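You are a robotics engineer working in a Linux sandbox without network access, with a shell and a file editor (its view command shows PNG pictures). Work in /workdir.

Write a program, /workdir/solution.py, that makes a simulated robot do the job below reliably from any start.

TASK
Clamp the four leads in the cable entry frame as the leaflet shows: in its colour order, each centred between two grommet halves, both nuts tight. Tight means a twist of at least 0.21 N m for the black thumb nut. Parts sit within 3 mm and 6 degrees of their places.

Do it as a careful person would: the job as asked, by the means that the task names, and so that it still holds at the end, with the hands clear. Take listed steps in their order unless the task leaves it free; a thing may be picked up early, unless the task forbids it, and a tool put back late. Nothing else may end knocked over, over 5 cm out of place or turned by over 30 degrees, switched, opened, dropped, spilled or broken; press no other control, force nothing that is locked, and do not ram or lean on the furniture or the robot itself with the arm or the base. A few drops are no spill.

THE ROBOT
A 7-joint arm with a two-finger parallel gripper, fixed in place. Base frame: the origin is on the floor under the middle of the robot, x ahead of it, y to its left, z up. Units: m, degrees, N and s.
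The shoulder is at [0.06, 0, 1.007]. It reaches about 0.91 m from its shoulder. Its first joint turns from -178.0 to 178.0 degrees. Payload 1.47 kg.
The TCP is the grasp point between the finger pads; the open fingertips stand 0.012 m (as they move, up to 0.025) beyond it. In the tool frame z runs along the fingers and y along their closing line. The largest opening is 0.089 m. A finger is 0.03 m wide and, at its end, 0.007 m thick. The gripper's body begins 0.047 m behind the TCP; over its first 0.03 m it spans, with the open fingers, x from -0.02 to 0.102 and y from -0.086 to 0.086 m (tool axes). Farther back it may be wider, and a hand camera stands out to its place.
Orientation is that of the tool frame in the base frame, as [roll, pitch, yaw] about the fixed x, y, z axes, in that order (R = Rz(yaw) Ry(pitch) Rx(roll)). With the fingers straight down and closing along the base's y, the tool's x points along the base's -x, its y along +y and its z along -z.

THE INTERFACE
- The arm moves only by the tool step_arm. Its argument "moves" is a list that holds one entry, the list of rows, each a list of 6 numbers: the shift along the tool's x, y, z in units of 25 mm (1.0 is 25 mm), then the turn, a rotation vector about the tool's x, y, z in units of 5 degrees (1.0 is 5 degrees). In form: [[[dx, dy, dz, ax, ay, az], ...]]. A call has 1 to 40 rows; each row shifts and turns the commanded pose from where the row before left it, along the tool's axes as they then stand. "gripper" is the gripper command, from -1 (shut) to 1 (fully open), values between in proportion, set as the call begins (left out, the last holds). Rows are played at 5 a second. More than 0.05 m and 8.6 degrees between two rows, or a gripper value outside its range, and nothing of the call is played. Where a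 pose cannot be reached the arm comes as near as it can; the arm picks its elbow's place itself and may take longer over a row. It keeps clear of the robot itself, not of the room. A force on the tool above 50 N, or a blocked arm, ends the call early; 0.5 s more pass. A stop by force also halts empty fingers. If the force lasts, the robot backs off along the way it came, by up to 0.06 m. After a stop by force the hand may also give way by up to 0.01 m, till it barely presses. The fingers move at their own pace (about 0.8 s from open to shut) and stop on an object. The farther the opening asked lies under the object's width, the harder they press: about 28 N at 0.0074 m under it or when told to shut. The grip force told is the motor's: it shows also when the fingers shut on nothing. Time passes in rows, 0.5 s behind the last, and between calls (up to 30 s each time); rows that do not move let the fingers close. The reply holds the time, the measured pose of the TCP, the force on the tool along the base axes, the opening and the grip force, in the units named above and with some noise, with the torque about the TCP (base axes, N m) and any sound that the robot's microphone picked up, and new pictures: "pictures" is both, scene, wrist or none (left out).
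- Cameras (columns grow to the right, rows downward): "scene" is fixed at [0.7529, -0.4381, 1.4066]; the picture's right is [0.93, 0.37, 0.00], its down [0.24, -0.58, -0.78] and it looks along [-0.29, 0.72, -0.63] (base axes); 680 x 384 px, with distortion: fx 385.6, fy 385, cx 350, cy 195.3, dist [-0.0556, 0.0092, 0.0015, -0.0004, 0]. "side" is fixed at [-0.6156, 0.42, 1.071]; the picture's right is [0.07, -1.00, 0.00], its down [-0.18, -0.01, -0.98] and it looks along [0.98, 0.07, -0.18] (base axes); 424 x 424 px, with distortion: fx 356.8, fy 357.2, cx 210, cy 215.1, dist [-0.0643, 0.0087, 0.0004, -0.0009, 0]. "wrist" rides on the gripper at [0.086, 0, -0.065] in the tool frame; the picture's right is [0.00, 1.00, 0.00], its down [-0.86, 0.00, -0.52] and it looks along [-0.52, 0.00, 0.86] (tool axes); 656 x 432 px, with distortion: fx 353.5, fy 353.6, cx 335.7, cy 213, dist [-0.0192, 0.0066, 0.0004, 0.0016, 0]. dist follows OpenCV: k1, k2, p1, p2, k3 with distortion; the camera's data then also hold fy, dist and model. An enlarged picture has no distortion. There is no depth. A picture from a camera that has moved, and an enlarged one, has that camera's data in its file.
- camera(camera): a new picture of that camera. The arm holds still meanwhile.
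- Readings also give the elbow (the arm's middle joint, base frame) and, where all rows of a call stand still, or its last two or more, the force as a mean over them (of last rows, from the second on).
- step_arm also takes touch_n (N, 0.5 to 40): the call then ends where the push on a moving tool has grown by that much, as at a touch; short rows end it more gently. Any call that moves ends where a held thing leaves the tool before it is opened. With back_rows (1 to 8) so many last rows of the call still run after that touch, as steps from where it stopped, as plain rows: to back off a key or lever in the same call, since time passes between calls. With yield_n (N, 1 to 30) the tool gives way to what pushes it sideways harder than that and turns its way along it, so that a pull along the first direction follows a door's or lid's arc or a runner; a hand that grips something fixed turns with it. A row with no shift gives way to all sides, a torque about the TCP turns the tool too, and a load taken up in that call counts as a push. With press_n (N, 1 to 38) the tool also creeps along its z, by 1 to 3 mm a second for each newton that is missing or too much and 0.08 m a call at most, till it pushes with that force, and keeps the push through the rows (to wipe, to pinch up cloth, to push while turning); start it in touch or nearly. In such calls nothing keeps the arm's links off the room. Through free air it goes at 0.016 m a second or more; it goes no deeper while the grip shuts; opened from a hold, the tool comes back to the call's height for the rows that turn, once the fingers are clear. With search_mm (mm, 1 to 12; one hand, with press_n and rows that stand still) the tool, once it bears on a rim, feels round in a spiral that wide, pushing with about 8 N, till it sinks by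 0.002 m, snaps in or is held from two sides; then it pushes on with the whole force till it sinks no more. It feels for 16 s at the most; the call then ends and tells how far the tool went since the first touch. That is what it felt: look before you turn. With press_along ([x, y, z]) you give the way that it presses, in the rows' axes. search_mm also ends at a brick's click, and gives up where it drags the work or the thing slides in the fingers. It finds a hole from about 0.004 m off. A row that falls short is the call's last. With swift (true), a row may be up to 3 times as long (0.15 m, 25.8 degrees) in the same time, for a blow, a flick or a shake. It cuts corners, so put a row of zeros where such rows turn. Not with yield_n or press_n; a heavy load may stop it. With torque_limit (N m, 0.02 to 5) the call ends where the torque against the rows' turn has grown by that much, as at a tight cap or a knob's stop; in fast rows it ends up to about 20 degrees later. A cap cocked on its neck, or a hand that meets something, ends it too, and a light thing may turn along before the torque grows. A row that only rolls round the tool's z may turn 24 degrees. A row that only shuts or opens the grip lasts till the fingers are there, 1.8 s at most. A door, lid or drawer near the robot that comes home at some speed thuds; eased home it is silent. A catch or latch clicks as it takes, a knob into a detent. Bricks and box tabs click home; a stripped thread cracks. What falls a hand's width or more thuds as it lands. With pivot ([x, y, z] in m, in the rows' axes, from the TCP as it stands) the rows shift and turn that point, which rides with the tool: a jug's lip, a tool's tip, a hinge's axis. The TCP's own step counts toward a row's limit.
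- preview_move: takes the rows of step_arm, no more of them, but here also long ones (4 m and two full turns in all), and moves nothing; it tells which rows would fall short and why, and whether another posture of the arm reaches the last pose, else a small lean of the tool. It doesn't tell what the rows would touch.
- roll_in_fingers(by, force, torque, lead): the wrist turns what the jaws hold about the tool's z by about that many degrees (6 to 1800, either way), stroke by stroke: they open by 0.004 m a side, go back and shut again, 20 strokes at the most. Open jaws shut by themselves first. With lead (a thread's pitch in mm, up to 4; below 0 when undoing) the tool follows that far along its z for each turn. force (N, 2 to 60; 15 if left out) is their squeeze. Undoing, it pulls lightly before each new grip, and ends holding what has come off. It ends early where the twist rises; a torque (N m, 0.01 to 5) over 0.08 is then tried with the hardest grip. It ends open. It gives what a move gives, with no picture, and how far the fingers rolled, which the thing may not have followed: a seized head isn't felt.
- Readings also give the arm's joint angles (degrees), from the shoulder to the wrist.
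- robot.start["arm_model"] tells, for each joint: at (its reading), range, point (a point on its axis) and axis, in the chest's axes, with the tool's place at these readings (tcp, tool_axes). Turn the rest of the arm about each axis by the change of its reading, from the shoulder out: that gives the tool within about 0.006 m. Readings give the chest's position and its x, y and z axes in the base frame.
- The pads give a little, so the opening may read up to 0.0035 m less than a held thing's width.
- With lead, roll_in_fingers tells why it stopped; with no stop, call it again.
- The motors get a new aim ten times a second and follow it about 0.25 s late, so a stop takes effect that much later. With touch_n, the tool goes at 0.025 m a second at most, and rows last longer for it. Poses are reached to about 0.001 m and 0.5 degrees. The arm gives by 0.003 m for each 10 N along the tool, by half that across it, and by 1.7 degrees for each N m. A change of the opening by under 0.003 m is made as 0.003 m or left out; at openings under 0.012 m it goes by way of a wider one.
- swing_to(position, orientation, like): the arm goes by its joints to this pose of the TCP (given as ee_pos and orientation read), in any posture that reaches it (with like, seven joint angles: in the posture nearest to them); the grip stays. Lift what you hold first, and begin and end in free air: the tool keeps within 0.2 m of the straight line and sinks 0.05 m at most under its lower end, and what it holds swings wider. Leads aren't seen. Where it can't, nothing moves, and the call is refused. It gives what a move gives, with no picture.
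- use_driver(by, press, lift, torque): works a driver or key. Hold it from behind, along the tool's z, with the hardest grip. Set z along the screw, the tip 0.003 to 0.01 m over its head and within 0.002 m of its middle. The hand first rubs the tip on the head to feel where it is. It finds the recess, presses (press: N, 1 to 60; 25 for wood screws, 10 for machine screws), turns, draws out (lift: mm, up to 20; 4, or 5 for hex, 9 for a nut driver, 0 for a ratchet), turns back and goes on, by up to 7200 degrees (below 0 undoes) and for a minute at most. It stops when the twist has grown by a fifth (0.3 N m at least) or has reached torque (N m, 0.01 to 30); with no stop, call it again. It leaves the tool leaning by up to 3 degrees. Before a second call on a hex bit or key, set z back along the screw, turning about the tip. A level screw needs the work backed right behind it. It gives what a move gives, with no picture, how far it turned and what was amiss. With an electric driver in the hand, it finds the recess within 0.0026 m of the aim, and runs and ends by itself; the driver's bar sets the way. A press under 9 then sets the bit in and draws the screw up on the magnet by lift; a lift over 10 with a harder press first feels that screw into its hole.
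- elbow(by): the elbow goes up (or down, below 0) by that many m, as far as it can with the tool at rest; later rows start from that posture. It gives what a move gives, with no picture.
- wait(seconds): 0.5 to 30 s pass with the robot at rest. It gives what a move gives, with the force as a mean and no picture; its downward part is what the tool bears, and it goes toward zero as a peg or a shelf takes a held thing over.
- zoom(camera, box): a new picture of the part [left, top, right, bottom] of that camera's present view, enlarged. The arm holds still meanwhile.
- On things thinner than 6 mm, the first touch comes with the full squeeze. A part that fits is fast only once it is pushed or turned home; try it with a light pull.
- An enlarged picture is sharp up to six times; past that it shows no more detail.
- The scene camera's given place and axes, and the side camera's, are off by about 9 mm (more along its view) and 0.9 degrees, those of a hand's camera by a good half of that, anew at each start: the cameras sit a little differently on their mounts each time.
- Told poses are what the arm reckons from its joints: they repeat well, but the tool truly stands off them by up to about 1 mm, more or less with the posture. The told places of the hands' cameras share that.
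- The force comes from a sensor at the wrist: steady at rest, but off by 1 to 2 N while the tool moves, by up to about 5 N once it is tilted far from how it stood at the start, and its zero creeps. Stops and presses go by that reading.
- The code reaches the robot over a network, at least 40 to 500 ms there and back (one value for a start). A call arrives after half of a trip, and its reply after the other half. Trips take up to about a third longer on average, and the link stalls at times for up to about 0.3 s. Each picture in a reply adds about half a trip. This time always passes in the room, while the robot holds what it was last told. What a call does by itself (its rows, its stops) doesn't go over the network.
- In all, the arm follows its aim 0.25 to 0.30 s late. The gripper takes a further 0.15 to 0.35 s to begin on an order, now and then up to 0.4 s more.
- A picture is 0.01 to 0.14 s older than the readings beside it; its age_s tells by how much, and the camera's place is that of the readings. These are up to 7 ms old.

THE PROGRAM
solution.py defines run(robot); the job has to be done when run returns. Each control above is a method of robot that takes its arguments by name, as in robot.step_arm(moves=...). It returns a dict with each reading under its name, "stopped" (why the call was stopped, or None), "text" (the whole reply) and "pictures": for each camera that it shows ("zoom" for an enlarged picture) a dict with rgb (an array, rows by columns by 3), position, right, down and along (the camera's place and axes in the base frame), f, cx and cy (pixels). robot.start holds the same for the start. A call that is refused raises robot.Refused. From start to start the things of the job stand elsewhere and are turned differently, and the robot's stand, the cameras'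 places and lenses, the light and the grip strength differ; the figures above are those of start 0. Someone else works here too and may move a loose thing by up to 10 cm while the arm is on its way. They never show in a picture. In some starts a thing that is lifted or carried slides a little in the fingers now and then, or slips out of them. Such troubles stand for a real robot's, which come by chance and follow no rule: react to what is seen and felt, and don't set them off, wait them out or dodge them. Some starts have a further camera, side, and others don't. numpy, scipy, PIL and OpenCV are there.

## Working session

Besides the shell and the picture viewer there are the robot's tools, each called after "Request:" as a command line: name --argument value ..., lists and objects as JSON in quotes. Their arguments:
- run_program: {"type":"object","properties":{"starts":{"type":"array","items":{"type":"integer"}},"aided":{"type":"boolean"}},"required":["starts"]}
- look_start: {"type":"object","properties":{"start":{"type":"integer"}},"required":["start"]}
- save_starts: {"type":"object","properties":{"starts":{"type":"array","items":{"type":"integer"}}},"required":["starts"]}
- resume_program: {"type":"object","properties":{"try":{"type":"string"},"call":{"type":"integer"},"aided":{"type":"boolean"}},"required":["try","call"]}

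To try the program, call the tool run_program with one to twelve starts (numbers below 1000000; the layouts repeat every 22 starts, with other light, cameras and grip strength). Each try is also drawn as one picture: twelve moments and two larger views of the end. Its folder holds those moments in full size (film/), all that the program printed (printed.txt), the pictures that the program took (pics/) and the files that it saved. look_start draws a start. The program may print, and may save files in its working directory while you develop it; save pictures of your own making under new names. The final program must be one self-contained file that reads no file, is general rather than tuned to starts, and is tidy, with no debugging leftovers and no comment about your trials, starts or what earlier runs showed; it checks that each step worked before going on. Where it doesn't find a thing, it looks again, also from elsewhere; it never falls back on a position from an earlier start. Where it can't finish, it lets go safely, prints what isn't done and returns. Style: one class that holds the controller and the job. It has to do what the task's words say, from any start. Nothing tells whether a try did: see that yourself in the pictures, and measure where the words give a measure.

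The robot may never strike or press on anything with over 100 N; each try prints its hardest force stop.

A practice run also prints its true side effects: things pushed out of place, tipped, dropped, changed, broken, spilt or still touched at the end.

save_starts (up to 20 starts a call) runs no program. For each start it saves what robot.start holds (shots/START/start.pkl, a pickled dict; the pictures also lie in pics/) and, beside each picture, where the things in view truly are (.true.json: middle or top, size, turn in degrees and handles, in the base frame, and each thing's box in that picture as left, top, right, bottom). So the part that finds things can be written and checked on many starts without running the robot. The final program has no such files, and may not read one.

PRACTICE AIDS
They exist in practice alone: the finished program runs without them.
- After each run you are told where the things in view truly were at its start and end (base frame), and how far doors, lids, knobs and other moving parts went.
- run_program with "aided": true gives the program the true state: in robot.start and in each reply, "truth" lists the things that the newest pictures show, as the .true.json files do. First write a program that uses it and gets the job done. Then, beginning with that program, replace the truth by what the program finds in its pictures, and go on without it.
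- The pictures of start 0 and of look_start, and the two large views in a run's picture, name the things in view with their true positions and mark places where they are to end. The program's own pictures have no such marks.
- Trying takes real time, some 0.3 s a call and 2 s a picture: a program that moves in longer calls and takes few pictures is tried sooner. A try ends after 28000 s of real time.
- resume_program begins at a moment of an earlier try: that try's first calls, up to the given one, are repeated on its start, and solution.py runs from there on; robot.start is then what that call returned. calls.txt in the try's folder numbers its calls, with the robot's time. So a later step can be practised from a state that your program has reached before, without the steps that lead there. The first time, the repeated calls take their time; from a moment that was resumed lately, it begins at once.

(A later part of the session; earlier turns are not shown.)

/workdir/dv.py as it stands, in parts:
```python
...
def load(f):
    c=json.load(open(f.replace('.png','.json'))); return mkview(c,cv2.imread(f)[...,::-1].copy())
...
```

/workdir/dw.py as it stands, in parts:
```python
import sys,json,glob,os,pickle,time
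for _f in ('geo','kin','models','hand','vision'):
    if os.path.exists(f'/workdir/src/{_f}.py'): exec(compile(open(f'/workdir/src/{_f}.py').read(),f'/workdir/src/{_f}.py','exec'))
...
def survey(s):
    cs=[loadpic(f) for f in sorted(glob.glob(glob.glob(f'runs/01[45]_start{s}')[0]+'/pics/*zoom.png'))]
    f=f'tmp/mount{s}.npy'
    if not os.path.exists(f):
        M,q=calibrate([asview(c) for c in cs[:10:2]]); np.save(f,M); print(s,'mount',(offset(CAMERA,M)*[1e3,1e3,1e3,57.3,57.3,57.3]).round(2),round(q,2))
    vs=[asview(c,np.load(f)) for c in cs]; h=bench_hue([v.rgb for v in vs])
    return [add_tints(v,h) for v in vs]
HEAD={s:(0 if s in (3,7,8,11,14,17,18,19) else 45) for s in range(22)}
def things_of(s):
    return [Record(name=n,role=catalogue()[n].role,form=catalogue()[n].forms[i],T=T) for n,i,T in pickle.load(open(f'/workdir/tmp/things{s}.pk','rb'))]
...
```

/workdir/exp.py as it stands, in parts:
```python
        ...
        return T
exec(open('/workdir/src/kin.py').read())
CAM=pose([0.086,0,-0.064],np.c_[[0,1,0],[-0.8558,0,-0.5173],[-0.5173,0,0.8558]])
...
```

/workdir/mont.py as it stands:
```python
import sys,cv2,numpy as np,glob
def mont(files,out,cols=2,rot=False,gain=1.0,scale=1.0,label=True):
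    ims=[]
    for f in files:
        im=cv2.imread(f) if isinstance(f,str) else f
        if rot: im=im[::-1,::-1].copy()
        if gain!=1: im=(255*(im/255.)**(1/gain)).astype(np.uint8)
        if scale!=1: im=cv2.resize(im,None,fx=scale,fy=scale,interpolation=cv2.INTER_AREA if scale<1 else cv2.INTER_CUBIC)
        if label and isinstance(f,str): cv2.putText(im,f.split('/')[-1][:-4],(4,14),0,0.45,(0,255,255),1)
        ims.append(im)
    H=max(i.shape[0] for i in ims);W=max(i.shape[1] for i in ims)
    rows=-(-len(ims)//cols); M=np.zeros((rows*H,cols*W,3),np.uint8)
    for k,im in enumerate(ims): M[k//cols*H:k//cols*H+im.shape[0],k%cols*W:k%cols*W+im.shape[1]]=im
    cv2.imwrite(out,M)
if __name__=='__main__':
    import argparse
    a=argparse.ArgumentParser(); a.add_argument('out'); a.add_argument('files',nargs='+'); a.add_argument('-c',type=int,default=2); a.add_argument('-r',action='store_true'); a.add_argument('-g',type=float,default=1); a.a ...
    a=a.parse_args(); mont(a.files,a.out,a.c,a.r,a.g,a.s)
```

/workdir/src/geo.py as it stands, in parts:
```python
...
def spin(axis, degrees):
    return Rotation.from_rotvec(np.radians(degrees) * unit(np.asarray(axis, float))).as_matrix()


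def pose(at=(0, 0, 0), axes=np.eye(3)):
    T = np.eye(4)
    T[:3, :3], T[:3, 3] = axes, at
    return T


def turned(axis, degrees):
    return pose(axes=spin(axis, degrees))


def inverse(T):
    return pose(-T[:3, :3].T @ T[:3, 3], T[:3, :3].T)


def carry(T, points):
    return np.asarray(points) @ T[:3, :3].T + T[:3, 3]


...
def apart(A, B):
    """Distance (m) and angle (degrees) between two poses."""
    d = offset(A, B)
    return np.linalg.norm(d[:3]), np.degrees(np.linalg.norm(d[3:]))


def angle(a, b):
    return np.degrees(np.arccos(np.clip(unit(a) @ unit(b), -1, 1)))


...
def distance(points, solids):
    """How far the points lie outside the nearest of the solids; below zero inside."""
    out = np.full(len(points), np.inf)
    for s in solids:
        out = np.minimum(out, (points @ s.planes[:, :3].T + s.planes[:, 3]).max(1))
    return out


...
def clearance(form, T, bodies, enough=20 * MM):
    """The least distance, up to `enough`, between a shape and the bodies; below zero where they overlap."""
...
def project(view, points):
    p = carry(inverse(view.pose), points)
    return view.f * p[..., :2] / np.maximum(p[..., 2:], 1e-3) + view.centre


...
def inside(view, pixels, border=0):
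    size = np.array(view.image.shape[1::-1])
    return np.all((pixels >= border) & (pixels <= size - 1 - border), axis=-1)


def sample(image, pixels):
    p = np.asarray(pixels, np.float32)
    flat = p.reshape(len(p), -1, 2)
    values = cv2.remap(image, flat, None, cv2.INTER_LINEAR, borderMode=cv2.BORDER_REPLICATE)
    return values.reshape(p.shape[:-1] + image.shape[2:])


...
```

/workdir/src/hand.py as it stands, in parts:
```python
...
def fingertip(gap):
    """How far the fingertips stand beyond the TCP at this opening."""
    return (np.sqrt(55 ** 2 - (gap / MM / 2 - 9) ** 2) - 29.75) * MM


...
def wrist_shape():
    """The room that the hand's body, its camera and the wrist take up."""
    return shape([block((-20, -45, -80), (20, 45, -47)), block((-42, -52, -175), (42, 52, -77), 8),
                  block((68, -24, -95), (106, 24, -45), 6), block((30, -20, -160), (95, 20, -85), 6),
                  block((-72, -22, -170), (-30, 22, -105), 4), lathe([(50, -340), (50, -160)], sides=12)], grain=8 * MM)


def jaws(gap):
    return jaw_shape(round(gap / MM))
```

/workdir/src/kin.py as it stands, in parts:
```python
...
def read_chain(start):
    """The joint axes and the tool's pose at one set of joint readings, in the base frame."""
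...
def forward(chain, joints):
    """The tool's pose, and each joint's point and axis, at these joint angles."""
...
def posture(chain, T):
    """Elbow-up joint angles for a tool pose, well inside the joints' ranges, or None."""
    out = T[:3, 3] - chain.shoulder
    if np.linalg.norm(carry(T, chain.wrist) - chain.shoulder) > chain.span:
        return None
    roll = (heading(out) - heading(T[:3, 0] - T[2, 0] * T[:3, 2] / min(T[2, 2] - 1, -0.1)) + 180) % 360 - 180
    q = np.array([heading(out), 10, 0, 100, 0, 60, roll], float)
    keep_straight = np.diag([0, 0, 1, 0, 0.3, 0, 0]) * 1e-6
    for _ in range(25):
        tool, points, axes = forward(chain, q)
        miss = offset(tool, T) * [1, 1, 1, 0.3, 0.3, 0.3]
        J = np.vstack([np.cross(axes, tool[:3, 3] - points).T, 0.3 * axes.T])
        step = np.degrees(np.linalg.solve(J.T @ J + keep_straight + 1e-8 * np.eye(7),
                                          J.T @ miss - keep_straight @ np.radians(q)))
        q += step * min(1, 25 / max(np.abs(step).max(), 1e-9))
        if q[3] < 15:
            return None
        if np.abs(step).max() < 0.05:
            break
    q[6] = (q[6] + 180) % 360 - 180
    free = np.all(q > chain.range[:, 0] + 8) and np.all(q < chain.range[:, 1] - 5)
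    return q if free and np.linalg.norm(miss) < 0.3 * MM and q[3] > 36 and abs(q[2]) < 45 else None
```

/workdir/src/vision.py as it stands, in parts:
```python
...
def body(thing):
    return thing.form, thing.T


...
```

```bash
cd /workdir && python3 - <<'EOF'
s=open('/workdir/src/kin.py').read()
s=s.replace('''    if np.linalg.norm(carry(T, chain.wrist) - chain.shoulder) > chain.span:
        return None
''','')
open('/workdir/src/kin.py','w').write(s)
s=open('/workdir/dw.py').read()
s=s.replace("('geo','kin','models','hand','vision')","('geo','kin','models','hand','vision','plan','job')")
open('/workdir/dw.py','w').write(s)
EOF
cat > src/plan.py <<'EOF'


# ---------------------------------------------------------------- holds and seats

LEANS = (0, 8, -8, 16, -16, 24, -24, 32, -32, 40, -40, 48, -48, 56, -56)


def grips(thing):
    """Where the jaws can close on a thing, in its own axes and mm.

    Each grip is the closing axis, the middle of the grip, the depths to which the fingertips may bite (the best
    first), and whether the thing can be fitted from it."""
    if thing.role == "half":
        bites = (12, 7.5) if thing.T[2, 2] > -0.5 else (7.5, 12)
        return [(s * axis, (0, 0, 0), bites, axis is Y) for axis in (Y, X, Z) for s in SIDES]
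    if thing.role == "lead":
        bites = thing.form.high[0] / MM + np.array([6, 4])
        return [(s * X, (0, y, 0), bites, abs(y) > 50 and s * y < 0) for y in (60, -60, 0) for s in SIDES]
    if thing.role == "bar":
        return [(s * axis, (x, 0, 0), (9,), axis is Y and 25 < -s * x < 45)
                for x in (28, -28, 40, -40, 0, 14, -14, 55, -55, 70, -70) for axis in (Y, Z) for s in SIDES]
    around = [spin(Z, a) @ Y for a in range(0, 360, 15)]
    return [(axis, (0, 0, 0), (6, 4, 2.5) if thing.role == "washer" else (9, 7), True) for axis in around]


def holds(thing):
    """The poses of the tool against the thing in which it may be picked up."""
    R = thing.T[:3, :3]
    for closing, middle, bites, fits in grips(thing):
        if abs(R[2] @ closing) > 0.4:
            continue
        up = max((s * a for a in (X, Y, Z) for s in SIDES if abs(a @ closing) < 1e-6), key=lambda a: R[2] @ a)
        width = np.ptp(thing.form.corners @ closing)
        fingers = jaws(width).solids[0].corners
        for lean in LEANS:
            along = spin(closing, lean) @ -up
            axes = np.column_stack([np.cross(closing, along), closing, along])
            # A leaning finger takes the thing near its lower corner.
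            anchor = np.array([-np.clip(lean / 2, -9, 9) * MM, 0, fingertip(width)])
            G = pose(np.multiply(middle, MM) - axes @ anchor, axes)
            slack = (thing.form.corners @ up).max() - (carry(G, fingers) @ up).min()
            for rank, bite in enumerate(bites):
                cost = abs(lean) + angle(R @ along, -Z) + 12 * rank + 0.2 * abs(middle[0]) + 30 * abs(R[2] @ closing)
                yield Record(pose=pose((slack - bite * MM) * up) @ G, width=width, fits=fits, cost=cost,
                             pinch=bite < 3)


def seats(order):
    """The leaflet's steps: what goes where on the frame, and from how high above it has to go in straight."""
    def seat(name, x, z, entry, turn=LEVEL):
        return Record(name=name, pose=pose((x * MM, 0, z * MM)) @ turn, entry=entry * MM)

    lanes = list(zip(SLOTS, order))
    return ([seat(half, x, RAIL_TOP + 9, POST_TOP - RAIL_TOP) for x, (_, half) in lanes]
            + [seat(lead, x, RAIL_TOP + 18, 22) for x, (lead, _) in lanes]
            + [seat(half, x, POST_TOP - 9, 18, OVER) for x, (_, half) in lanes]
            + [seat("bar", 0, POST_TOP + 6, STUD_TOP - POST_TOP)]
            + [seat("washer", x, POST_TOP + 13.25, STUD_TOP - POST_TOP - 12) for x in STUDS]
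            + [seat("nut", x, POST_TOP + 22.5, STUD_TOP - POST_TOP - 14.5) for x in STUDS])


def alike(role, T):
    """The poses that look the same as T for a thing of this role."""
    return [T @ turned(Z, a) for a in range(0, 360, 15 if role in ("washer", "nut") else 180)]


def lined_up(role, T, target):
    """The pose that looks the same as the target and is the least turn away from T."""
    if role in ("washer", "nut", "lead"):
        axis = Y if role == "lead" else Z
        own, wanted = T[:3, :3] @ axis, target[:3, :3] @ axis
        if role != "nut" and own @ wanted < 0:
            wanted = -wanted
        return pose(target[:3, 3], spin(np.cross(own, wanted), angle(own, wanted)) @ T[:3, :3])
    return min(alike(role, target), key=lambda U: apart(T, U)[1])


def lowest(bodies):
    return min(carry(T, form.corners)[:, 2].min() for form, T in bodies)


def arm_clearance(chain, joints, bodies):
    """The least distance from the forearm and the wrist to the bodies."""
    points = forward(chain, joints)[1]
    line = np.linspace(points[3], points[5], 8)
    return min((distance(carry(inverse(T), line), form.solids).min() for form, T in bodies), default=1) - 60 * MM
EOF
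cat > src/job.py <<'EOF'


# ---------------------------------------------------------------- the job

class Job:
    """Drives the arm and clamps the leads. A step that does not work raises RuntimeError and is tried anew."""

    def __init__(self, robot):
        self.robot = robot
        self.chain = read_chain(robot.start)
        self.mount, self.hue, self.bench = CAMERA, None, 0.74
        self.things, self.held = [], None
        self.read(robot.start)

    def read(self, reply):
        self.tool = pose(reply["ee_pos"], Rotation.from_euler("xyz", reply["orientation"], degrees=True).as_matrix())
        self.gap, self.joints = reply["finger_gap"], np.array(reply["joint angles"])

    def the(self, name):
        return next(t for t in self.things if t.name == name)

    def bodies(self, but=None):
        return [body(t) for t in self.things if t is not but]

    # ------------------------------------------------------------ planning

    def room(self, T, width, opening, bodies):
        """How much room the jaws have at T while they move between two gaps; None where the hand cannot be."""
        joints = posture(self.chain, T)
        if (joints is None or lowest([(wrist_shape(), T)]) < self.bench + 8 * MM
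                or lowest([(jaws(width), T)]) < self.bench + MM
                or any(clearance(jaws(gap), T, bodies) < MM for gap in (opening, width, (width + opening) / 2))
                or clearance(wrist_shape(), T, bodies) < 8 * MM or arm_clearance(self.chain, joints, bodies) < 10 * MM):
            return None
        spare = clearance(jaws(opening), pose((0, 0, 4 * MM)) @ T, bodies, 5 * MM)
        return Record(cost=0.03 * abs(joints[6]) + 3 * (5 - spare / MM) + max(0, 50 - joints[3]) / 2)

    def pick_ways(self, thing, wanted=lambda hold: True):
        """The holds by which the thing can be picked up where it lies, roughly the best first."""
        others = self.bodies(but=thing)
        for hold in sorted(filter(wanted, holds(thing)), key=lambda hold: hold.cost):
            T = pose((0, 0, 2.5 * MM * hold.pinch)) @ thing.T @ hold.pose
            for extra, cost in ((12 * MM, 0), (7 * MM, 10)):
                room = self.room(T, hold.width, hold.width + extra, others)
                if room:
                    yield Record(hold=hold, opening=hold.width + extra, cost=hold.cost + room.cost + cost)
                    break

    def plan(self, thing, targets, wanted=lambda hold: True, lift=0.0):
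        """The best way to take the thing to one of the target poses, or None."""
        others, best = self.bodies(but=thing), None
        for way in self.pick_ways(thing, wanted):
            if best and way.hold.cost > best.cost - 12:
                break
            ends = [(target, pose((0, 0, max(lift, 2.5 * MM * way.hold.pinch))) @ target @ way.hold.pose) for target in targets]
            for target, T in sorted(ends, key=lambda end: -end[1][:3, 0] @ (end[1][:3, 3] - self.chain.shoulder)):
                room = self.room(T, way.hold.width, way.hold.width + 6 * MM, others)
                if room:
                    if not best or way.cost + room.cost < best.cost:
                        best = Record(**{**vars(way), "cost": way.cost + room.cost, "target": target})
                    break
        return best
EOF
cat > t_plan.py <<'EOF'
from dw import *
st=pickle.load(open('shots/6/start.pkl','rb'))
order=[('orange lead','blue half'),('yellow lead','black half'),('green lead','blue half'),('white lead','black half')]
for s in [int(a) for a in sys.argv[1:]] or range(22):
    j=Job(Record(start=st)); j.things=things_of(s); t0=time.time(); out=[]
    for t in j.things:
        t.seat=None
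        if t.role in('washer','nut','half') and angle(t.T[:3,2]*np.sign(t.T[2,2]),Z)<18: t.T=lined_up('washer',t.T,pose(t.T[:3,3]))
        if t.role in('washer','nut'): t.T[2,3]+=0.001
    F=j.the('frame').T
    for seat in seats(order):
        c=[t for t in j.things if t.name==seat.name and not t.seat and (t.role!='half' or t.T[2,2]*seat.pose[2,2]>0)]
        if not c: out.append('none'); continue
        t=c[0]; p=j.plan(t,alike(t.role,F@seat.pose),lambda h:h.fits,lift=0.007*(t.role=='nut'))
        r=100*np.linalg.norm(t.T[:2,3]-[.06,0])
        if p:
            a,b=angle((t.T@p.hold.pose)[:3,2],-Z),angle((p.target@p.hold.pose)[:3,2],-Z)
            if max(a,b)>9 or p.opening-p.hold.width<.01: out.append('%s r%.0f %.0f/%.0f%s'%(t.role,r,a,b,' tight'*int(p.opening-p.hold.width<.01)))
        else:
            w=next(j.pick_ways(t),None); out.append('%s r%.0f PARK %s'%(t.role,r,'%.0f'%angle((t.T@w.hold.pose)[:3,2],-Z) if w else 'IMPOSSIBLE'))
        t.seat=seat; t.T=F@seat.pose
    print(s,'%.0fs'%(time.time()-t0),'; '.join(out),flush=True)
EOF
python3 t_plan.py
```

```text
0 20s lead r77 PARK 23; bar r74 17/0; nut r76 16/16
1 9s half r76 16/16
2 4s half r76 24/24; bar r75 12/0; washer r59 8/16
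3 9s 
4 9s nut r79 24/24
5 12s washer r57 25/8
6 9s 
7 3s 
8 9s 
9 10s nut r82 32/32
10 11s half r80 24/24; washer r61 8/24; nut r82 32/32
11 11s half r74 PARK 8; washer r50 7/24
12 9s 
13 9s nut r78 16/16
14 11s 
15 2s washer r60 2/24
16 11s bar r79 PARK IMPOSSIBLE; nut r80 24/24
17 10s lead r53 16/16; bar r58 8/8 tight
18 11s bar r61 PARK IMPOSSIBLE; none
19 11s washer r49 5/24
20 11s lead r74 22/24
21 11s half r68 16/16 tight
```

```bash
cd /workdir && cat >> dw.py <<'EOF'
def topview(s,res=0.0016):
    vs=survey(s); a,b=np.meshgrid(np.arange(0.65,-0.65,-res),np.arange(1.0,0.25,-res)); P=np.stack([b,a,0*a+0.75],-1)@spin(Z,HEAD[s]).T
    best=np.full(a.shape,1e9); out=np.zeros(a.shape+(3,),np.uint8)
    for v in vs:
        u=project(v,P); d=np.linalg.norm(u-[335,190],axis=-1); ok=inside(v,u)&~((u[...,1]>270)&(np.abs(u[...,0]-335)>60))&(d<best)
        out[ok]=sample(v.rgb,u)[ok]; best[ok]=d[ok]
    r=np.hypot(P[...,0]-.06,P[...,1]); out[np.abs(r-0.725)<res/2]=(255,0,0)
    return out[...,::-1].copy()
EOF
python3 - <<'EOF'
from dw import *
mont([topview(s) for s in (0,16,17,18)],'tmp/a.png',2)
for s in (16,18):
    t=[t for t in things_of(s) if t.name=='bar'][0]; print(t.T, np.linalg.norm(carry(t.T,[[-.1,0,0],[0,0,0],[.1,0,0]])[:,:2]-[.06,0],axis=1))
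EOF
```

```text
[[-0.8247 -0.5637 -0.0456  0.8021]
 [ 0.5656 -0.822  -0.0665  0.2576]
 [ 0.     -0.0807  0.9967  0.7448]
 [ 0.      0.      0.      1.    ]] [0.8487 0.7856 0.7306]
[[-0.0428 -0.9701  0.2391  0.617 ]
 [ 0.9991 -0.0407  0.0138 -0.2595]
 [-0.0037  0.2394  0.9709  0.7478]
 [ 0.      0.      0.      1.    ]] [0.6665 0.6145 0.5753]
```

View /workdir/tmp/a.png

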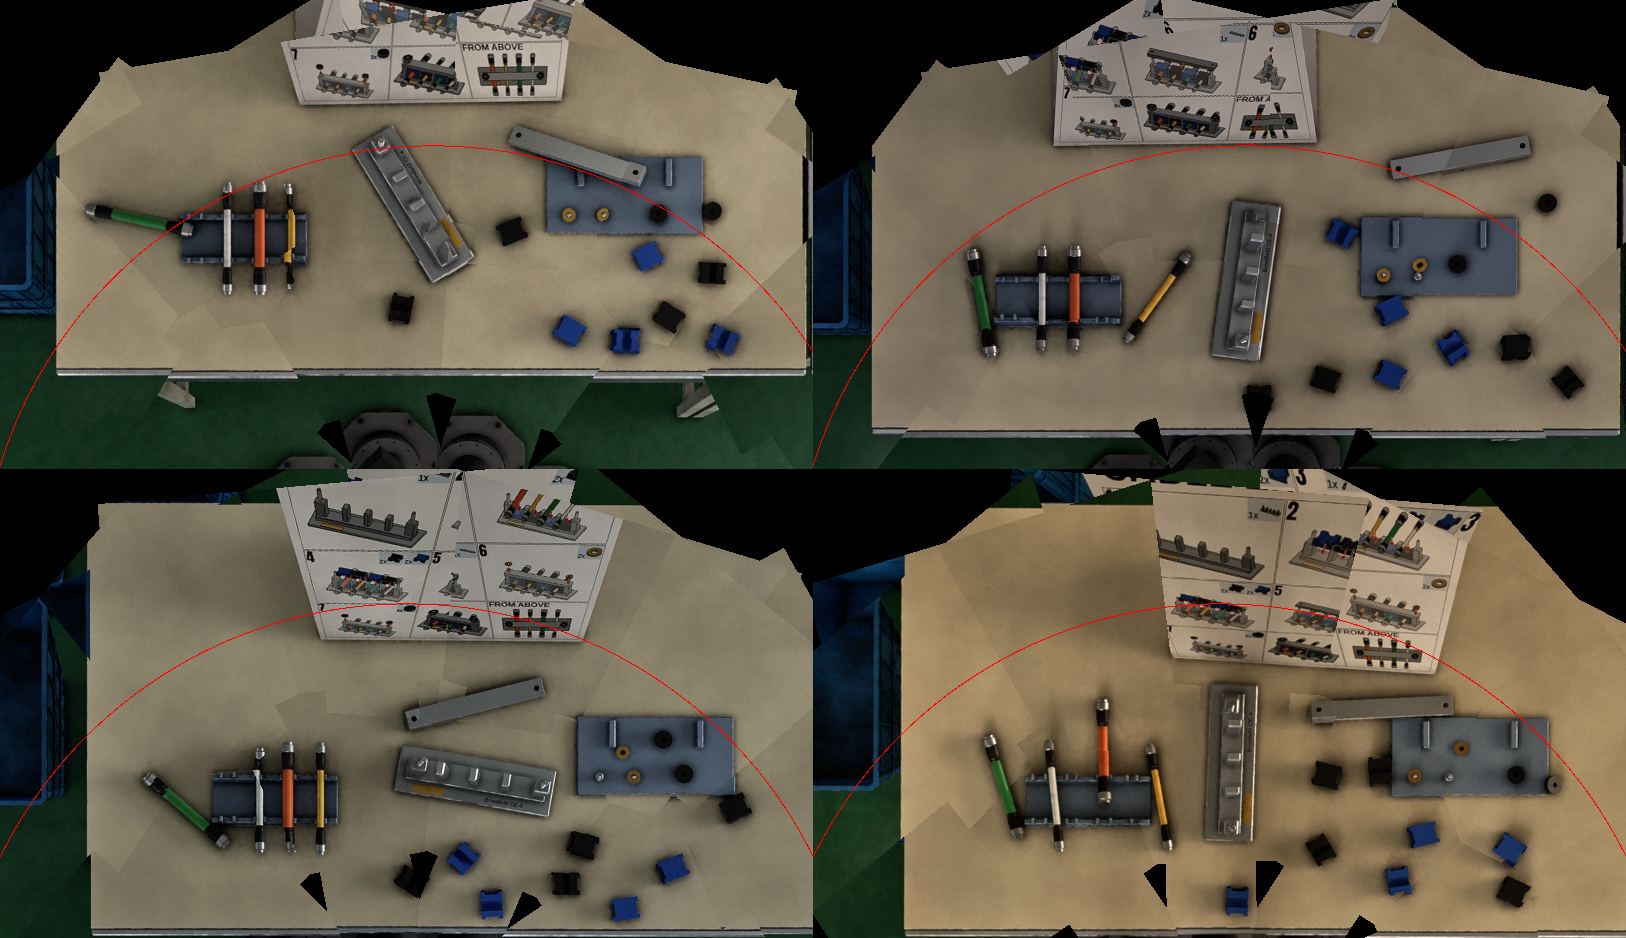

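```bash
cd /workdir; ls; wc -l src/*.py; cat src/geo.py
```

```text
__pycache__
dev.py
dv.py
dw.py
exp.py
geo_old.py
mont.py
pics
runs
shots
solution.py
src
start0
t_cal.py
t_cal2.py
t_cal3.py
t_cal4.py
t_find.py
t_frame.py
t_frame2.py
t_leaf.py
t_parts.py
t_parts2.py
t_plan.py
t_up.py
tmp
  278 src/geo.py
   44 src/hand.py
   62 src/job.py
   51 src/kin.py
   81 src/models.py
   86 src/plan.py
  361 src/vision.py
  963 total
import functools
import itertools
from types import SimpleNamespace as Record

import cv2
import numpy as np
from scipy.spatial import ConvexHull
from scipy.spatial.transform import Rotation

MM = 0.001
X, Y, Z = np.eye(3)
GRAIN = 4.0             # the least contrast that counts as an edge


# ---------------------------------------------------------------- poses

def unit(v):
    return v / np.maximum(np.linalg.norm(v, axis=-1, keepdims=True), 1e-12)


def spin(axis, degrees):
    return Rotation.from_rotvec(np.radians(degrees) * unit(np.asarray(axis, float))).as_matrix()


def pose(at=(0, 0, 0), axes=np.eye(3)):
    T = np.eye(4)
    T[:3, :3], T[:3, 3] = axes, at
    return T


def turned(axis, degrees):
    return pose(axes=spin(axis, degrees))


def inverse(T):
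    return pose(-T[:3, :3].T @ T[:3, 3], T[:3, :3].T)


def carry(T, points):
    return np.asarray(points) @ T[:3, :3].T + T[:3, 3]


def nudged(T, d):
    """T shifted by d[:3] and turned by d[3:] (radians) about its origin, along the outer axes."""
    return pose(T[:3, 3] + d[:3], Rotation.from_rotvec(d[3:]).as_matrix() @ T[:3, :3])


def offset(A, B):
    """The nudge that takes pose A to pose B."""
    return np.r_[B[:3, 3] - A[:3, 3], Rotation.from_matrix(B[:3, :3] @ A[:3, :3].T).as_rotvec()]


def apart(A, B):
    """Distance (m) and angle (degrees) between two poses."""
    d = offset(A, B)
    return np.linalg.norm(d[:3]), np.degrees(np.linalg.norm(d[3:]))


def angle(a, b):
    return np.degrees(np.arccos(np.clip(unit(a) @ unit(b), -1, 1)))


def heading(v):
    return np.degrees(np.arctan2(v[1], v[0]))


# ---------------------------------------------------------------- shapes

def solid(corners, smooth=0.0):
    """A convex body from its corners (mm). Edges flatter than `smooth` degrees show only in outline.

    An edge is a row of its two ends, the normals of its two faces and whether it is smooth."""
    corners = np.asarray(corners, float) * MM
    hull = ConvexHull(corners)
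    planes = hull.equations
    edges = []
    for i, others in enumerate(hull.neighbors):
        for k, j in enumerate(others):
            bend = planes[i, :3] @ planes[j, :3]
            if j > i and bend < 0.99999:
                a, b = corners[np.delete(hull.simplices[i], k)]
                edges.append(np.r_[a, b, planes[i, :3], planes[j, :3], bend > np.cos(np.radians(smooth))])
    _, first = np.unique(np.round(planes, 6), axis=0, return_index=True)
    middle = (corners.min(0) + corners.max(0)) / 2
    return Record(corners=corners, planes=planes[first], edges=np.array(edges), middle=middle,
                  radius=np.linalg.norm(corners - middle, axis=1).max())


def block(low, high, bevel=0.0):
    """A box between two corners (mm), with bevelled edges."""
    middle, half = np.add(low, high) / 2, np.abs(np.subtract(high, low)) / 2
    signs = np.array(list(itertools.product((-1, 1), repeat=3)))
    return solid([middle + s * (half - bevel * (1 - keep)) for s in signs for keep in np.eye(3)])


def plate(low, high, radius):
    """A box between two corners (mm), with the edges along y rounded."""
    middle, half = np.add(low, high) / 2, np.abs(np.subtract(high, low)) / 2
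    signs = np.array(list(itertools.product((-1, 1), repeat=3)))
    return solid([middle + s * (half - radius * np.array([1 - np.cos(a), 0, 1 - np.sin(a)]))
                  for s in signs for a in np.linspace(0, np.pi / 2, 5)], smooth=25)


def lathe(profile, at=(0, 0, 0), axes=np.eye(3), sides=36):
    """A convex body of revolution about z from (radius, z) pairs (mm)."""
    rings = np.vstack([circle(r, (0, 0, z), sides) for r, z in profile])
    return solid(rings @ np.transpose(axes) + at, smooth=360 / sides + 8)


def circle(radius, at, sides=36):
    a = np.linspace(0, 2 * np.pi, sides, endpoint=False)
    return np.c_[radius * np.cos(a), radius * np.sin(a), np.zeros(sides)] + at


def drawn(points, face, closed=True):
    """The edges of a line (mm) that lies on a face with the given normal."""
    a = np.asarray(points, float) * MM
    edges = np.c_[a, np.roll(a, -1, axis=0), np.tile(face, (len(a), 2)), np.zeros(len(a))]
    return edges if closed else edges[:-1]


def distance(points, solids):
    """How far the points lie outside the nearest of the solids; below zero inside."""
    out = np.full(len(points), np.inf)
    for s in solids:
        out = np.minimum(out, (points @ s.planes[:, :3].T + s.planes[:, 3]).max(1))
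    return out


def pieces(edges, length):
    """The edges cut into short pieces: each piece's edge and two ends."""
    counts = np.ceil(np.linalg.norm(edges[:, 3:6] - edges[:, 0:3], axis=1) / length + 1e-6).astype(int)
    index = np.repeat(np.arange(len(edges)), counts)
    step = (edges[index, 3:6] - edges[index, 0:3]) / counts[index, None]
    first = edges[index, 0:3] + step * (np.arange(len(index)) - (np.cumsum(counts) - counts)[index])[:, None]
    return index, first, first + step


def shape(solids, lines=(), cut=None, grain=2.5 * MM):
    """A body made of solids and drawn lines, without the edges that are buried or that `cut` takes away."""
    edges = list(lines)
    for s in solids:
        index, a, b = pieces(s.edges, 0.6 * MM)
        keep = distance((a + b) / 2, [o for o in solids if o is not s]) > 0.02 * MM
        if cut:
            keep &= ~cut((a + b) / 2 / MM)
        joined = keep[1:] & keep[:-1] & (index[1:] == index[:-1])
        begins, ends = keep & ~np.r_[False, joined], keep & ~np.r_[joined, False]
        edges.append(np.c_[a[begins], b[ends], s.edges[index[begins], 6:]])
    corners = np.vstack([s.corners for s in solids])
    points = np.vstack([corners] + [pieces(s.edges, grain)[1] for s in solids])
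    _, first = np.unique(np.round(points / grain * 1.5), axis=0, return_index=True)
    return Record(solids=solids, edges=np.vstack(edges), corners=corners, points=points[first], riders=[],
                  low=corners.min(0), high=corners.max(0), radius=np.linalg.norm(corners, axis=1).max())


def riders(form, T):
    """The bodies that sit on a shape and move with it."""
    return [(other, T @ U) for other, U in form.riders]


def hidden(points, eye, bodies, margin):
    """Which points are hidden from the eye by the bodies, given as (shape, pose)."""
    out = np.zeros(len(points), bool)
    for form, T in bodies:
        back = inverse(T)
        p, e = carry(back, points), carry(back, eye)
        ray = unit(p - e)
        for s in form.solids:
            to_middle = s.middle - e
            near = np.flatnonzero(~out & (to_middle @ to_middle - (ray @ to_middle) ** 2 < (s.radius + MM) ** 2))
            if not len(near):
                continue
            at_point = p[near] @ s.planes[:, :3].T + s.planes[:, 3] - margin
            at_eye = s.planes[:, :3] @ e + s.planes[:, 3] - margin
            with np.errstate(divide="ignore", invalid="ignore"):
                t = at_point / (at_point - at_eye)
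            enter = np.where(at_point > 0, np.where(at_eye > 0, 2, t), 0).max(1)
            leave = np.where((at_point <= 0) & (at_eye > 0), t, 1).min(1)
            out[near] = enter < leave
    return out


def clearance(form, T, bodies, enough=20 * MM):
    """The least distance, up to `enough`, between a shape and the bodies; below zero where they overlap."""
    least = enough
    for other, U in bodies:
        if np.linalg.norm(T[:3, 3] - U[:3, 3]) < form.radius + other.radius + enough:
            for a, b, between in ((form, other, inverse(U) @ T), (other, form, inverse(T) @ U)):
                p = carry(between, a.points)
                p = p[np.all((p > b.low - enough) & (p < b.high + enough), axis=1)]
                if len(p):
                    least = min(least, distance(p, b.solids).min())
    return least


# ---------------------------------------------------------------- pictures

def project(view, points):
    p = carry(inverse(view.pose), points)
    return view.f * p[..., :2] / np.maximum(p[..., 2:], 1e-3) + view.centre


def rays(view, pixels):
    p = (np.asarray(pixels, float) - view.centre) / view.f
    return np.concatenate([p, np.ones_like(p[..., :1])], -1) @ view.pose[:3, :3].T


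def on_level(view, pixels, z):
    """Where the lines of sight through the pixels meet the height z."""
    eye, d = view.pose[:3, 3], rays(view, pixels)
    return eye + d * (z - eye[2]) / np.minimum(d[..., 2:], -1e-3)


def inside(view, pixels, border=0):
    size = np.array(view.image.shape[1::-1])
    return np.all((pixels >= border) & (pixels <= size - 1 - border), axis=-1)


def sample(image, pixels):
    p = np.asarray(pixels, np.float32)
    flat = p.reshape(len(p), -1, 2)
    values = cv2.remap(image, flat, None, cv2.INTER_LINEAR, borderMode=cv2.BORDER_REPLICATE)
    return values.reshape(p.shape[:-1] + image.shape[2:])


def edge_points(view, form, T, covers=(), spacing=5.0):
    """Points on the edges of a shape that the view should show, with the edges' normals in the picture."""
    eye = carry(inverse(T), view.pose[:3, 3])
    e = form.edges
    sight = eye - (e[:, 0:3] + e[:, 3:6]) / 2
    first, second = np.sum(sight * e[:, 6:9], 1) > 0, np.sum(sight * e[:, 9:12], 1) > 0
    index = np.flatnonzero((first != second) | first & (e[:, 12] == 0))
    a, b = project(view, carry(T, e[index, 0:3])), project(view, carry(T, e[index, 3:6]))
    length = np.minimum(np.linalg.norm(b - a, axis=1), 3000)
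    ends = np.cumsum(length)
    stations = np.arange(spacing / 2, length.sum() - 1e-6, spacing)
    k = np.searchsorted(ends, stations)
    part = 1 - (ends[k] - stations) / length[k]
    index = index[k]
    world = carry(T, e[index, 0:3] + part[:, None] * (e[index, 3:6] - e[index, 0:3]))
    pixel = project(view, world)
    keep = inside(view, pixel, 4)
    keep[keep] = ~hidden(world[keep], view.pose[:3, 3], [(form, T)], -0.1 * MM)
    keep[keep] = ~hidden(world[keep], view.pose[:3, 3], [*covers, *view.covers, *riders(form, T)], 0.4 * MM)
    normal = unit(b - a)[k] @ [[0, 1], [-1, 0]]
    return Record(world=world[keep], pixel=pixel[keep], normal=normal[keep])


def edge_peaks(view, marks, reach):
    """Sub-pixel places and weights of the contrast peaks that lie across each edge point."""
    across = marks.pixel[:, None] + np.arange(-reach - 2, reach + 3)[None, :, None] * marks.normal[:, None]
    along = marks.normal[:, None] @ [[0, 1], [-1, 0]]
    strips = sum(sample(view.image, across + t * along) for t in (-2, -1, 0, 1, 2)) / 5
    contrast = np.linalg.norm(strips[:, 2:] - strips[:, :-2], axis=2)
    left, mid, right = contrast[:, :-2], contrast[:, 1:-1], contrast[:, 2:]
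    peak = (mid > left) & (mid >= right) & (mid > GRAIN)
    peak &= mid > 0.35 * cv2.dilate(contrast, np.ones((1, 7), np.uint8))[:, 1:-1]
    shift = 0.5 * (left - right) / np.minimum(left - 2 * mid + right, -1e-6)
    return np.arange(-reach, reach + 1) + np.clip(shift, -0.5, 0.5), peak * mid / (mid + 3 * GRAIN)


def match(view, marks, blur):
    """A soft choice among the peaks near each edge point: how far it lies off, and how sure it is."""
    if not len(marks.pixel):
        return np.zeros(0), np.zeros(0)
    place, weight = edge_peaks(view, marks, int(2.5 * blur) + 1)
    weight = weight * np.exp(-0.5 * (place / blur) ** 2)
    total = weight.sum(1)
    return (weight * place).sum(1) / np.maximum(total, 1e-9), total / (total + 0.25)


def pixel_rates(view, marks, origin):
    """How far edge points move along their normals for a nudge of their body about the origin."""
    p = carry(inverse(view.pose), marks.world)
    g = np.c_[marks.normal, -np.sum(marks.normal * p[:, :2], 1) / p[:, 2]] * view.f / p[:, 2:]
    g = g @ view.pose[:3, :3].T
    return np.c_[g, np.cross(marks.world - origin, g)]
```

```bash
cd /workdir; cat src/kin.py src/models.py src/hand.py
```

```text
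# ---------------------------------------------------------------- the arm's geometry

def read_chain(start):
    """The joint axes and the tool's pose at one set of joint readings, in the base frame."""
    model = start["arm_model"]
    chest = pose(start["chest position"], Rotation.from_matrix(np.transpose(start["chest axes"])).as_matrix())
    tool = pose(model["tcp"], Rotation.from_matrix(np.transpose(model["tool_axes"])).as_matrix())
    axes = unit(np.array(model["axis"]) @ chest[:3, :3].T)
    return Record(at=np.array(model["at"]), range=np.array(model["range"]), tool=chest @ tool, axes=axes,
                  points=carry(chest, model["point"]), shoulder=carry(chest, model["point"][0]))


def forward(chain, joints):
    """The tool's pose, and each joint's point and axis, at these joint angles."""
    turns = Rotation.from_rotvec(chain.axes * np.radians(joints - chain.at)[:, None]).as_matrix()
    R, t = np.eye(3), np.zeros(3)
    points, axes = np.empty((7, 3)), np.empty((7, 3))
    for i, (turn, point) in enumerate(zip(turns, chain.points)):
        points[i], axes[i] = R @ point + t, R @ chain.axes[i]
        R = R @ turn
        t = points[i] - R @ point
    return pose(t, R) @ chain.tool, points, axes


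def fingers_down(yaw):
    """Tool axes with the fingers straight down and the camera towards this heading."""
    return spin(Z, yaw) @ np.diag([1.0, -1.0, -1.0])


def posture(chain, T):
    """Elbow-up joint angles for a tool pose, well inside the joints' ranges, or None."""
    out = T[:3, 3] - chain.shoulder
    roll = (heading(out) - heading(T[:3, 0] - T[2, 0] * T[:3, 2] / min(T[2, 2] - 1, -0.1)) + 180) % 360 - 180
    q = np.array([heading(out), 10, 0, 100, 0, 60, roll], float)
    keep_straight = np.diag([0, 0, 1, 0, 0.3, 0, 0]) * 1e-6
    for _ in range(25):
        tool, points, axes = forward(chain, q)
        miss = offset(tool, T) * [1, 1, 1, 0.3, 0.3, 0.3]
        J = np.vstack([np.cross(axes, tool[:3, 3] - points).T, 0.3 * axes.T])
        step = np.degrees(np.linalg.solve(J.T @ J + keep_straight + 1e-8 * np.eye(7),
                                          J.T @ miss - keep_straight @ np.radians(q)))
        q += step * min(1, 25 / max(np.abs(step).max(), 1e-9))
        if q[3] < 15:
            return None
        if np.abs(step).max() < 0.05:
            break
    q[6] = (q[6] + 180) % 360 - 180
    free = np.all(q > chain.range[:, 0] + 8) and np.all(q < chain.range[:, 1] - 5)
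    return q if free and np.linalg.norm(miss) < 0.3 * MM and q[3] > 36 and abs(q[2]) < 45 else None


# ---------------------------------------------------------------- the things (mm, in their own axes)

SLOTS = (-72, -24, 24, 72)
STUDS = (-101, 101)
RAIL_TOP, POST_TOP, STUD_TOP = 20.0, 56.0, 84.0
LEAFLET_LEAN = 60.5
SIDES = (-1, 1)


def frame_shape():
    """The label lies at negative x and y."""
    solids = [block((-125, -38, 0), (125, 38, 8.55), 2), block((-112, -17, 5), (112, 17, RAIL_TOP), 1)]
    solids += [block((x - 6, -10, 15), (x + 6, 10, POST_TOP), 2) for x in (-48, 0, 48)]
    for x in STUDS:
        solids += [block((x - 11, -10, 15), (x + 11, 10, POST_TOP), 2),
                   lathe([(4, POST_TOP - 1), (4, STUD_TOP - 2.3), (3, STUD_TOP)], (x, 0, 0))]
    return shape(solids, [drawn([(-97, -34, 8.8), (-47, -34, 8.8), (-47, -22, 8.8), (-97, -22, 8.8)], Z)])


def half_shape(groove):
    """The groove runs along y, on top; four ears embrace the frame's posts."""
    ears = [block((a * 16.6, b * 10.6, -9), (a * 21.5, b * 17, 9), 0.6) for a in SIDES for b in SIDES]
    arc = np.linspace(0, np.pi, 13)
    lines = [drawn([(a * groove, -17, 9), (a * groove, 17, 9)], Z, False) for a in SIDES]
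    lines += [drawn(np.c_[groove * np.cos(arc), np.full(13, b * 17), 9 - groove * np.sin(arc)], b * Y, False)
              for b in SIDES]
    return shape([block((-17.6, -17, -9), (17.6, 17, 9), 0.4)] + ears, lines,
                 cut=lambda p: np.hypot(p[:, 0], p[:, 2] - 9) < groove)


def lead_shape(r):
    """The lead runs along y: a cable of this radius with a boot and a plug at either end."""
    solids = [lathe([(r, -45), (r, 45)], axes=spin(X, 90), sides=24)]
    for end in SIDES:
        for profile in ([(r + 0.8, 44), (r + 2.5, 55), (r + 2.5, 70.5)], [(r + 3, 70), (r + 3, 81)],
                        [(r + 1.2, 80), (r + 1.2, 86)]):
            solids.append(lathe(profile, axes=spin(X, 90 * end), sides=24))
    return shape(solids)


def tray_shape():
    solids = [block((-125, -62.5, 0), (125, 62.5, 5.5), 0.8)]
    solids += [block((x - 4, 13, 3), (x + 4, 56, 15), 1) for x in (-70, 70)]
    for x in (-90.5, -34.5):
        solids += [lathe([(4.8, 3), (4.8, 15)], (x, -32, 0), sides=18), lathe([(2.8, 14), (2.8, 25)], (x, -32, 0), sides=18)]
    return shape(solids)


def rack_shape():
    solids = [block((-100, -38, 0), (100, 38, 6), 0.8)]
    for y in (-34, 34):
        solids.append(block((-100, y - 4, 3), (100, y + 4, 18), 0.8))
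        solids += [block((x + s * 7, y - 4.2, 15), (x + s * 12.5, y + 4.2, 28), 0.8)
                   for x in (-75, -25, 25, 75) for s in SIDES]
    return shape(solids)


def leaflet_shape():
    """The origin is the middle of the lower edge; the sheet leans back towards y."""
    lean = spin(X, LEAFLET_LEAN)
    rules = [[(x, 9, 0), (x, 270, 0)] for x in (-200, -67, 67, 200)]
    rules += [[(-200, y, 0), (200, y, 0)] for y in (9, 96, 184, 270)]
    board = solid(np.array(list(itertools.product((-210, 210), (0, 300), (-3, 0)))) @ lean.T)
    return shape([board], [drawn(np.array(rule) @ lean.T, lean[:, 2], False) for rule in rules], grain=6 * MM)


def bar_shape():
    holes = [drawn(circle(4.6, (x, 0, 6 * s)), s * Z) for x in STUDS for s in SIDES]
    return shape([block((-112, -15, -6), (112, 15, 6), 0.5)], holes)


def washer_shape():
    return shape([lathe([(10.5, -1.25), (10.5, 1.25)])], [drawn(circle(4.3, (0, 0, 1.25 * s)), s * Z) for s in SIDES])


def nut_shape():
    """The origin is the middle of the knurled head; the hub is below it."""
    return shape([lathe([(14.5, -5), (14.5, 5)]), lathe([(8, -8), (8, -4)])],
                 [drawn(circle(4.35, (0, 0, 5)), Z), drawn(circle(4.35, (0, 0, -8)), -Z)])


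# ---------------------------------------------------------------- the hand (mm, in the tool's axes)

OPEN = 89 * MM
CAMERA = pose((0.086, 0, -0.065), spin(Y, -31.15) @ np.column_stack([Y, -X, Z]))


def fingertip(gap):
    """How far the fingertips stand beyond the TCP at this opening."""
    return (np.sqrt(55 ** 2 - (gap / MM / 2 - 9) ** 2) - 29.75) * MM


def finger_shape(gap):
    """The pads and the ends of the fingers, exact enough to calibrate the camera on."""
    g, tip = gap / MM / 2, fingertip(gap) / MM
    solids = [plate((-15.9, s * (g + 2.05), tip - 45), (15.9, s * (g + 7.05), tip), 3.8) for s in SIDES]
    solids += [plate((-14.8, s * g, tip - 38.5), (14.8, s * (g + 2.04), tip - 1.25), 3.15) for s in SIDES]
    return shape(solids, cut=lambda p: (p[:, 2] < tip - 29) & (np.abs(p[:, 1]) > g + 0.5))


@functools.cache
def jaw_shape(millimetres):
    """The room that the fingers and their links take up."""
    g, tip = millimetres / 2, fingertip(millimetres * MM) / MM
    solids = []
    for s in SIDES:
        solids += [plate((-16, s * g, tip - 42), (16, s * (g + 7), tip), 3.8),
                   block((-9, s * (g + 6), tip - 40), (9, s * (g + 13.5), tip - 12)),
                   solid([(a * x, s * y, z) for a in SIDES for x, z, ys in
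                          ((14, tip - 29, (g + 5, g + 22)), (20, -47, (g, g + 42)), (20, -80, (5, g + 42))) for y in ys])]
    return shape(solids)


@functools.cache
def wrist_shape():
    """The room that the hand's body, its camera and the wrist take up."""
    return shape([block((-20, -45, -80), (20, 45, -47)), block((-42, -52, -175), (42, 52, -77), 8),
                  block((68, -24, -95), (106, 24, -45), 6), block((30, -20, -160), (95, 20, -85), 6),
                  block((-72, -22, -170), (-30, 22, -105), 4), lathe([(50, -340), (50, -160)], sides=12)], grain=8 * MM)


def jaws(gap):
    return jaw_shape(round(gap / MM))
```

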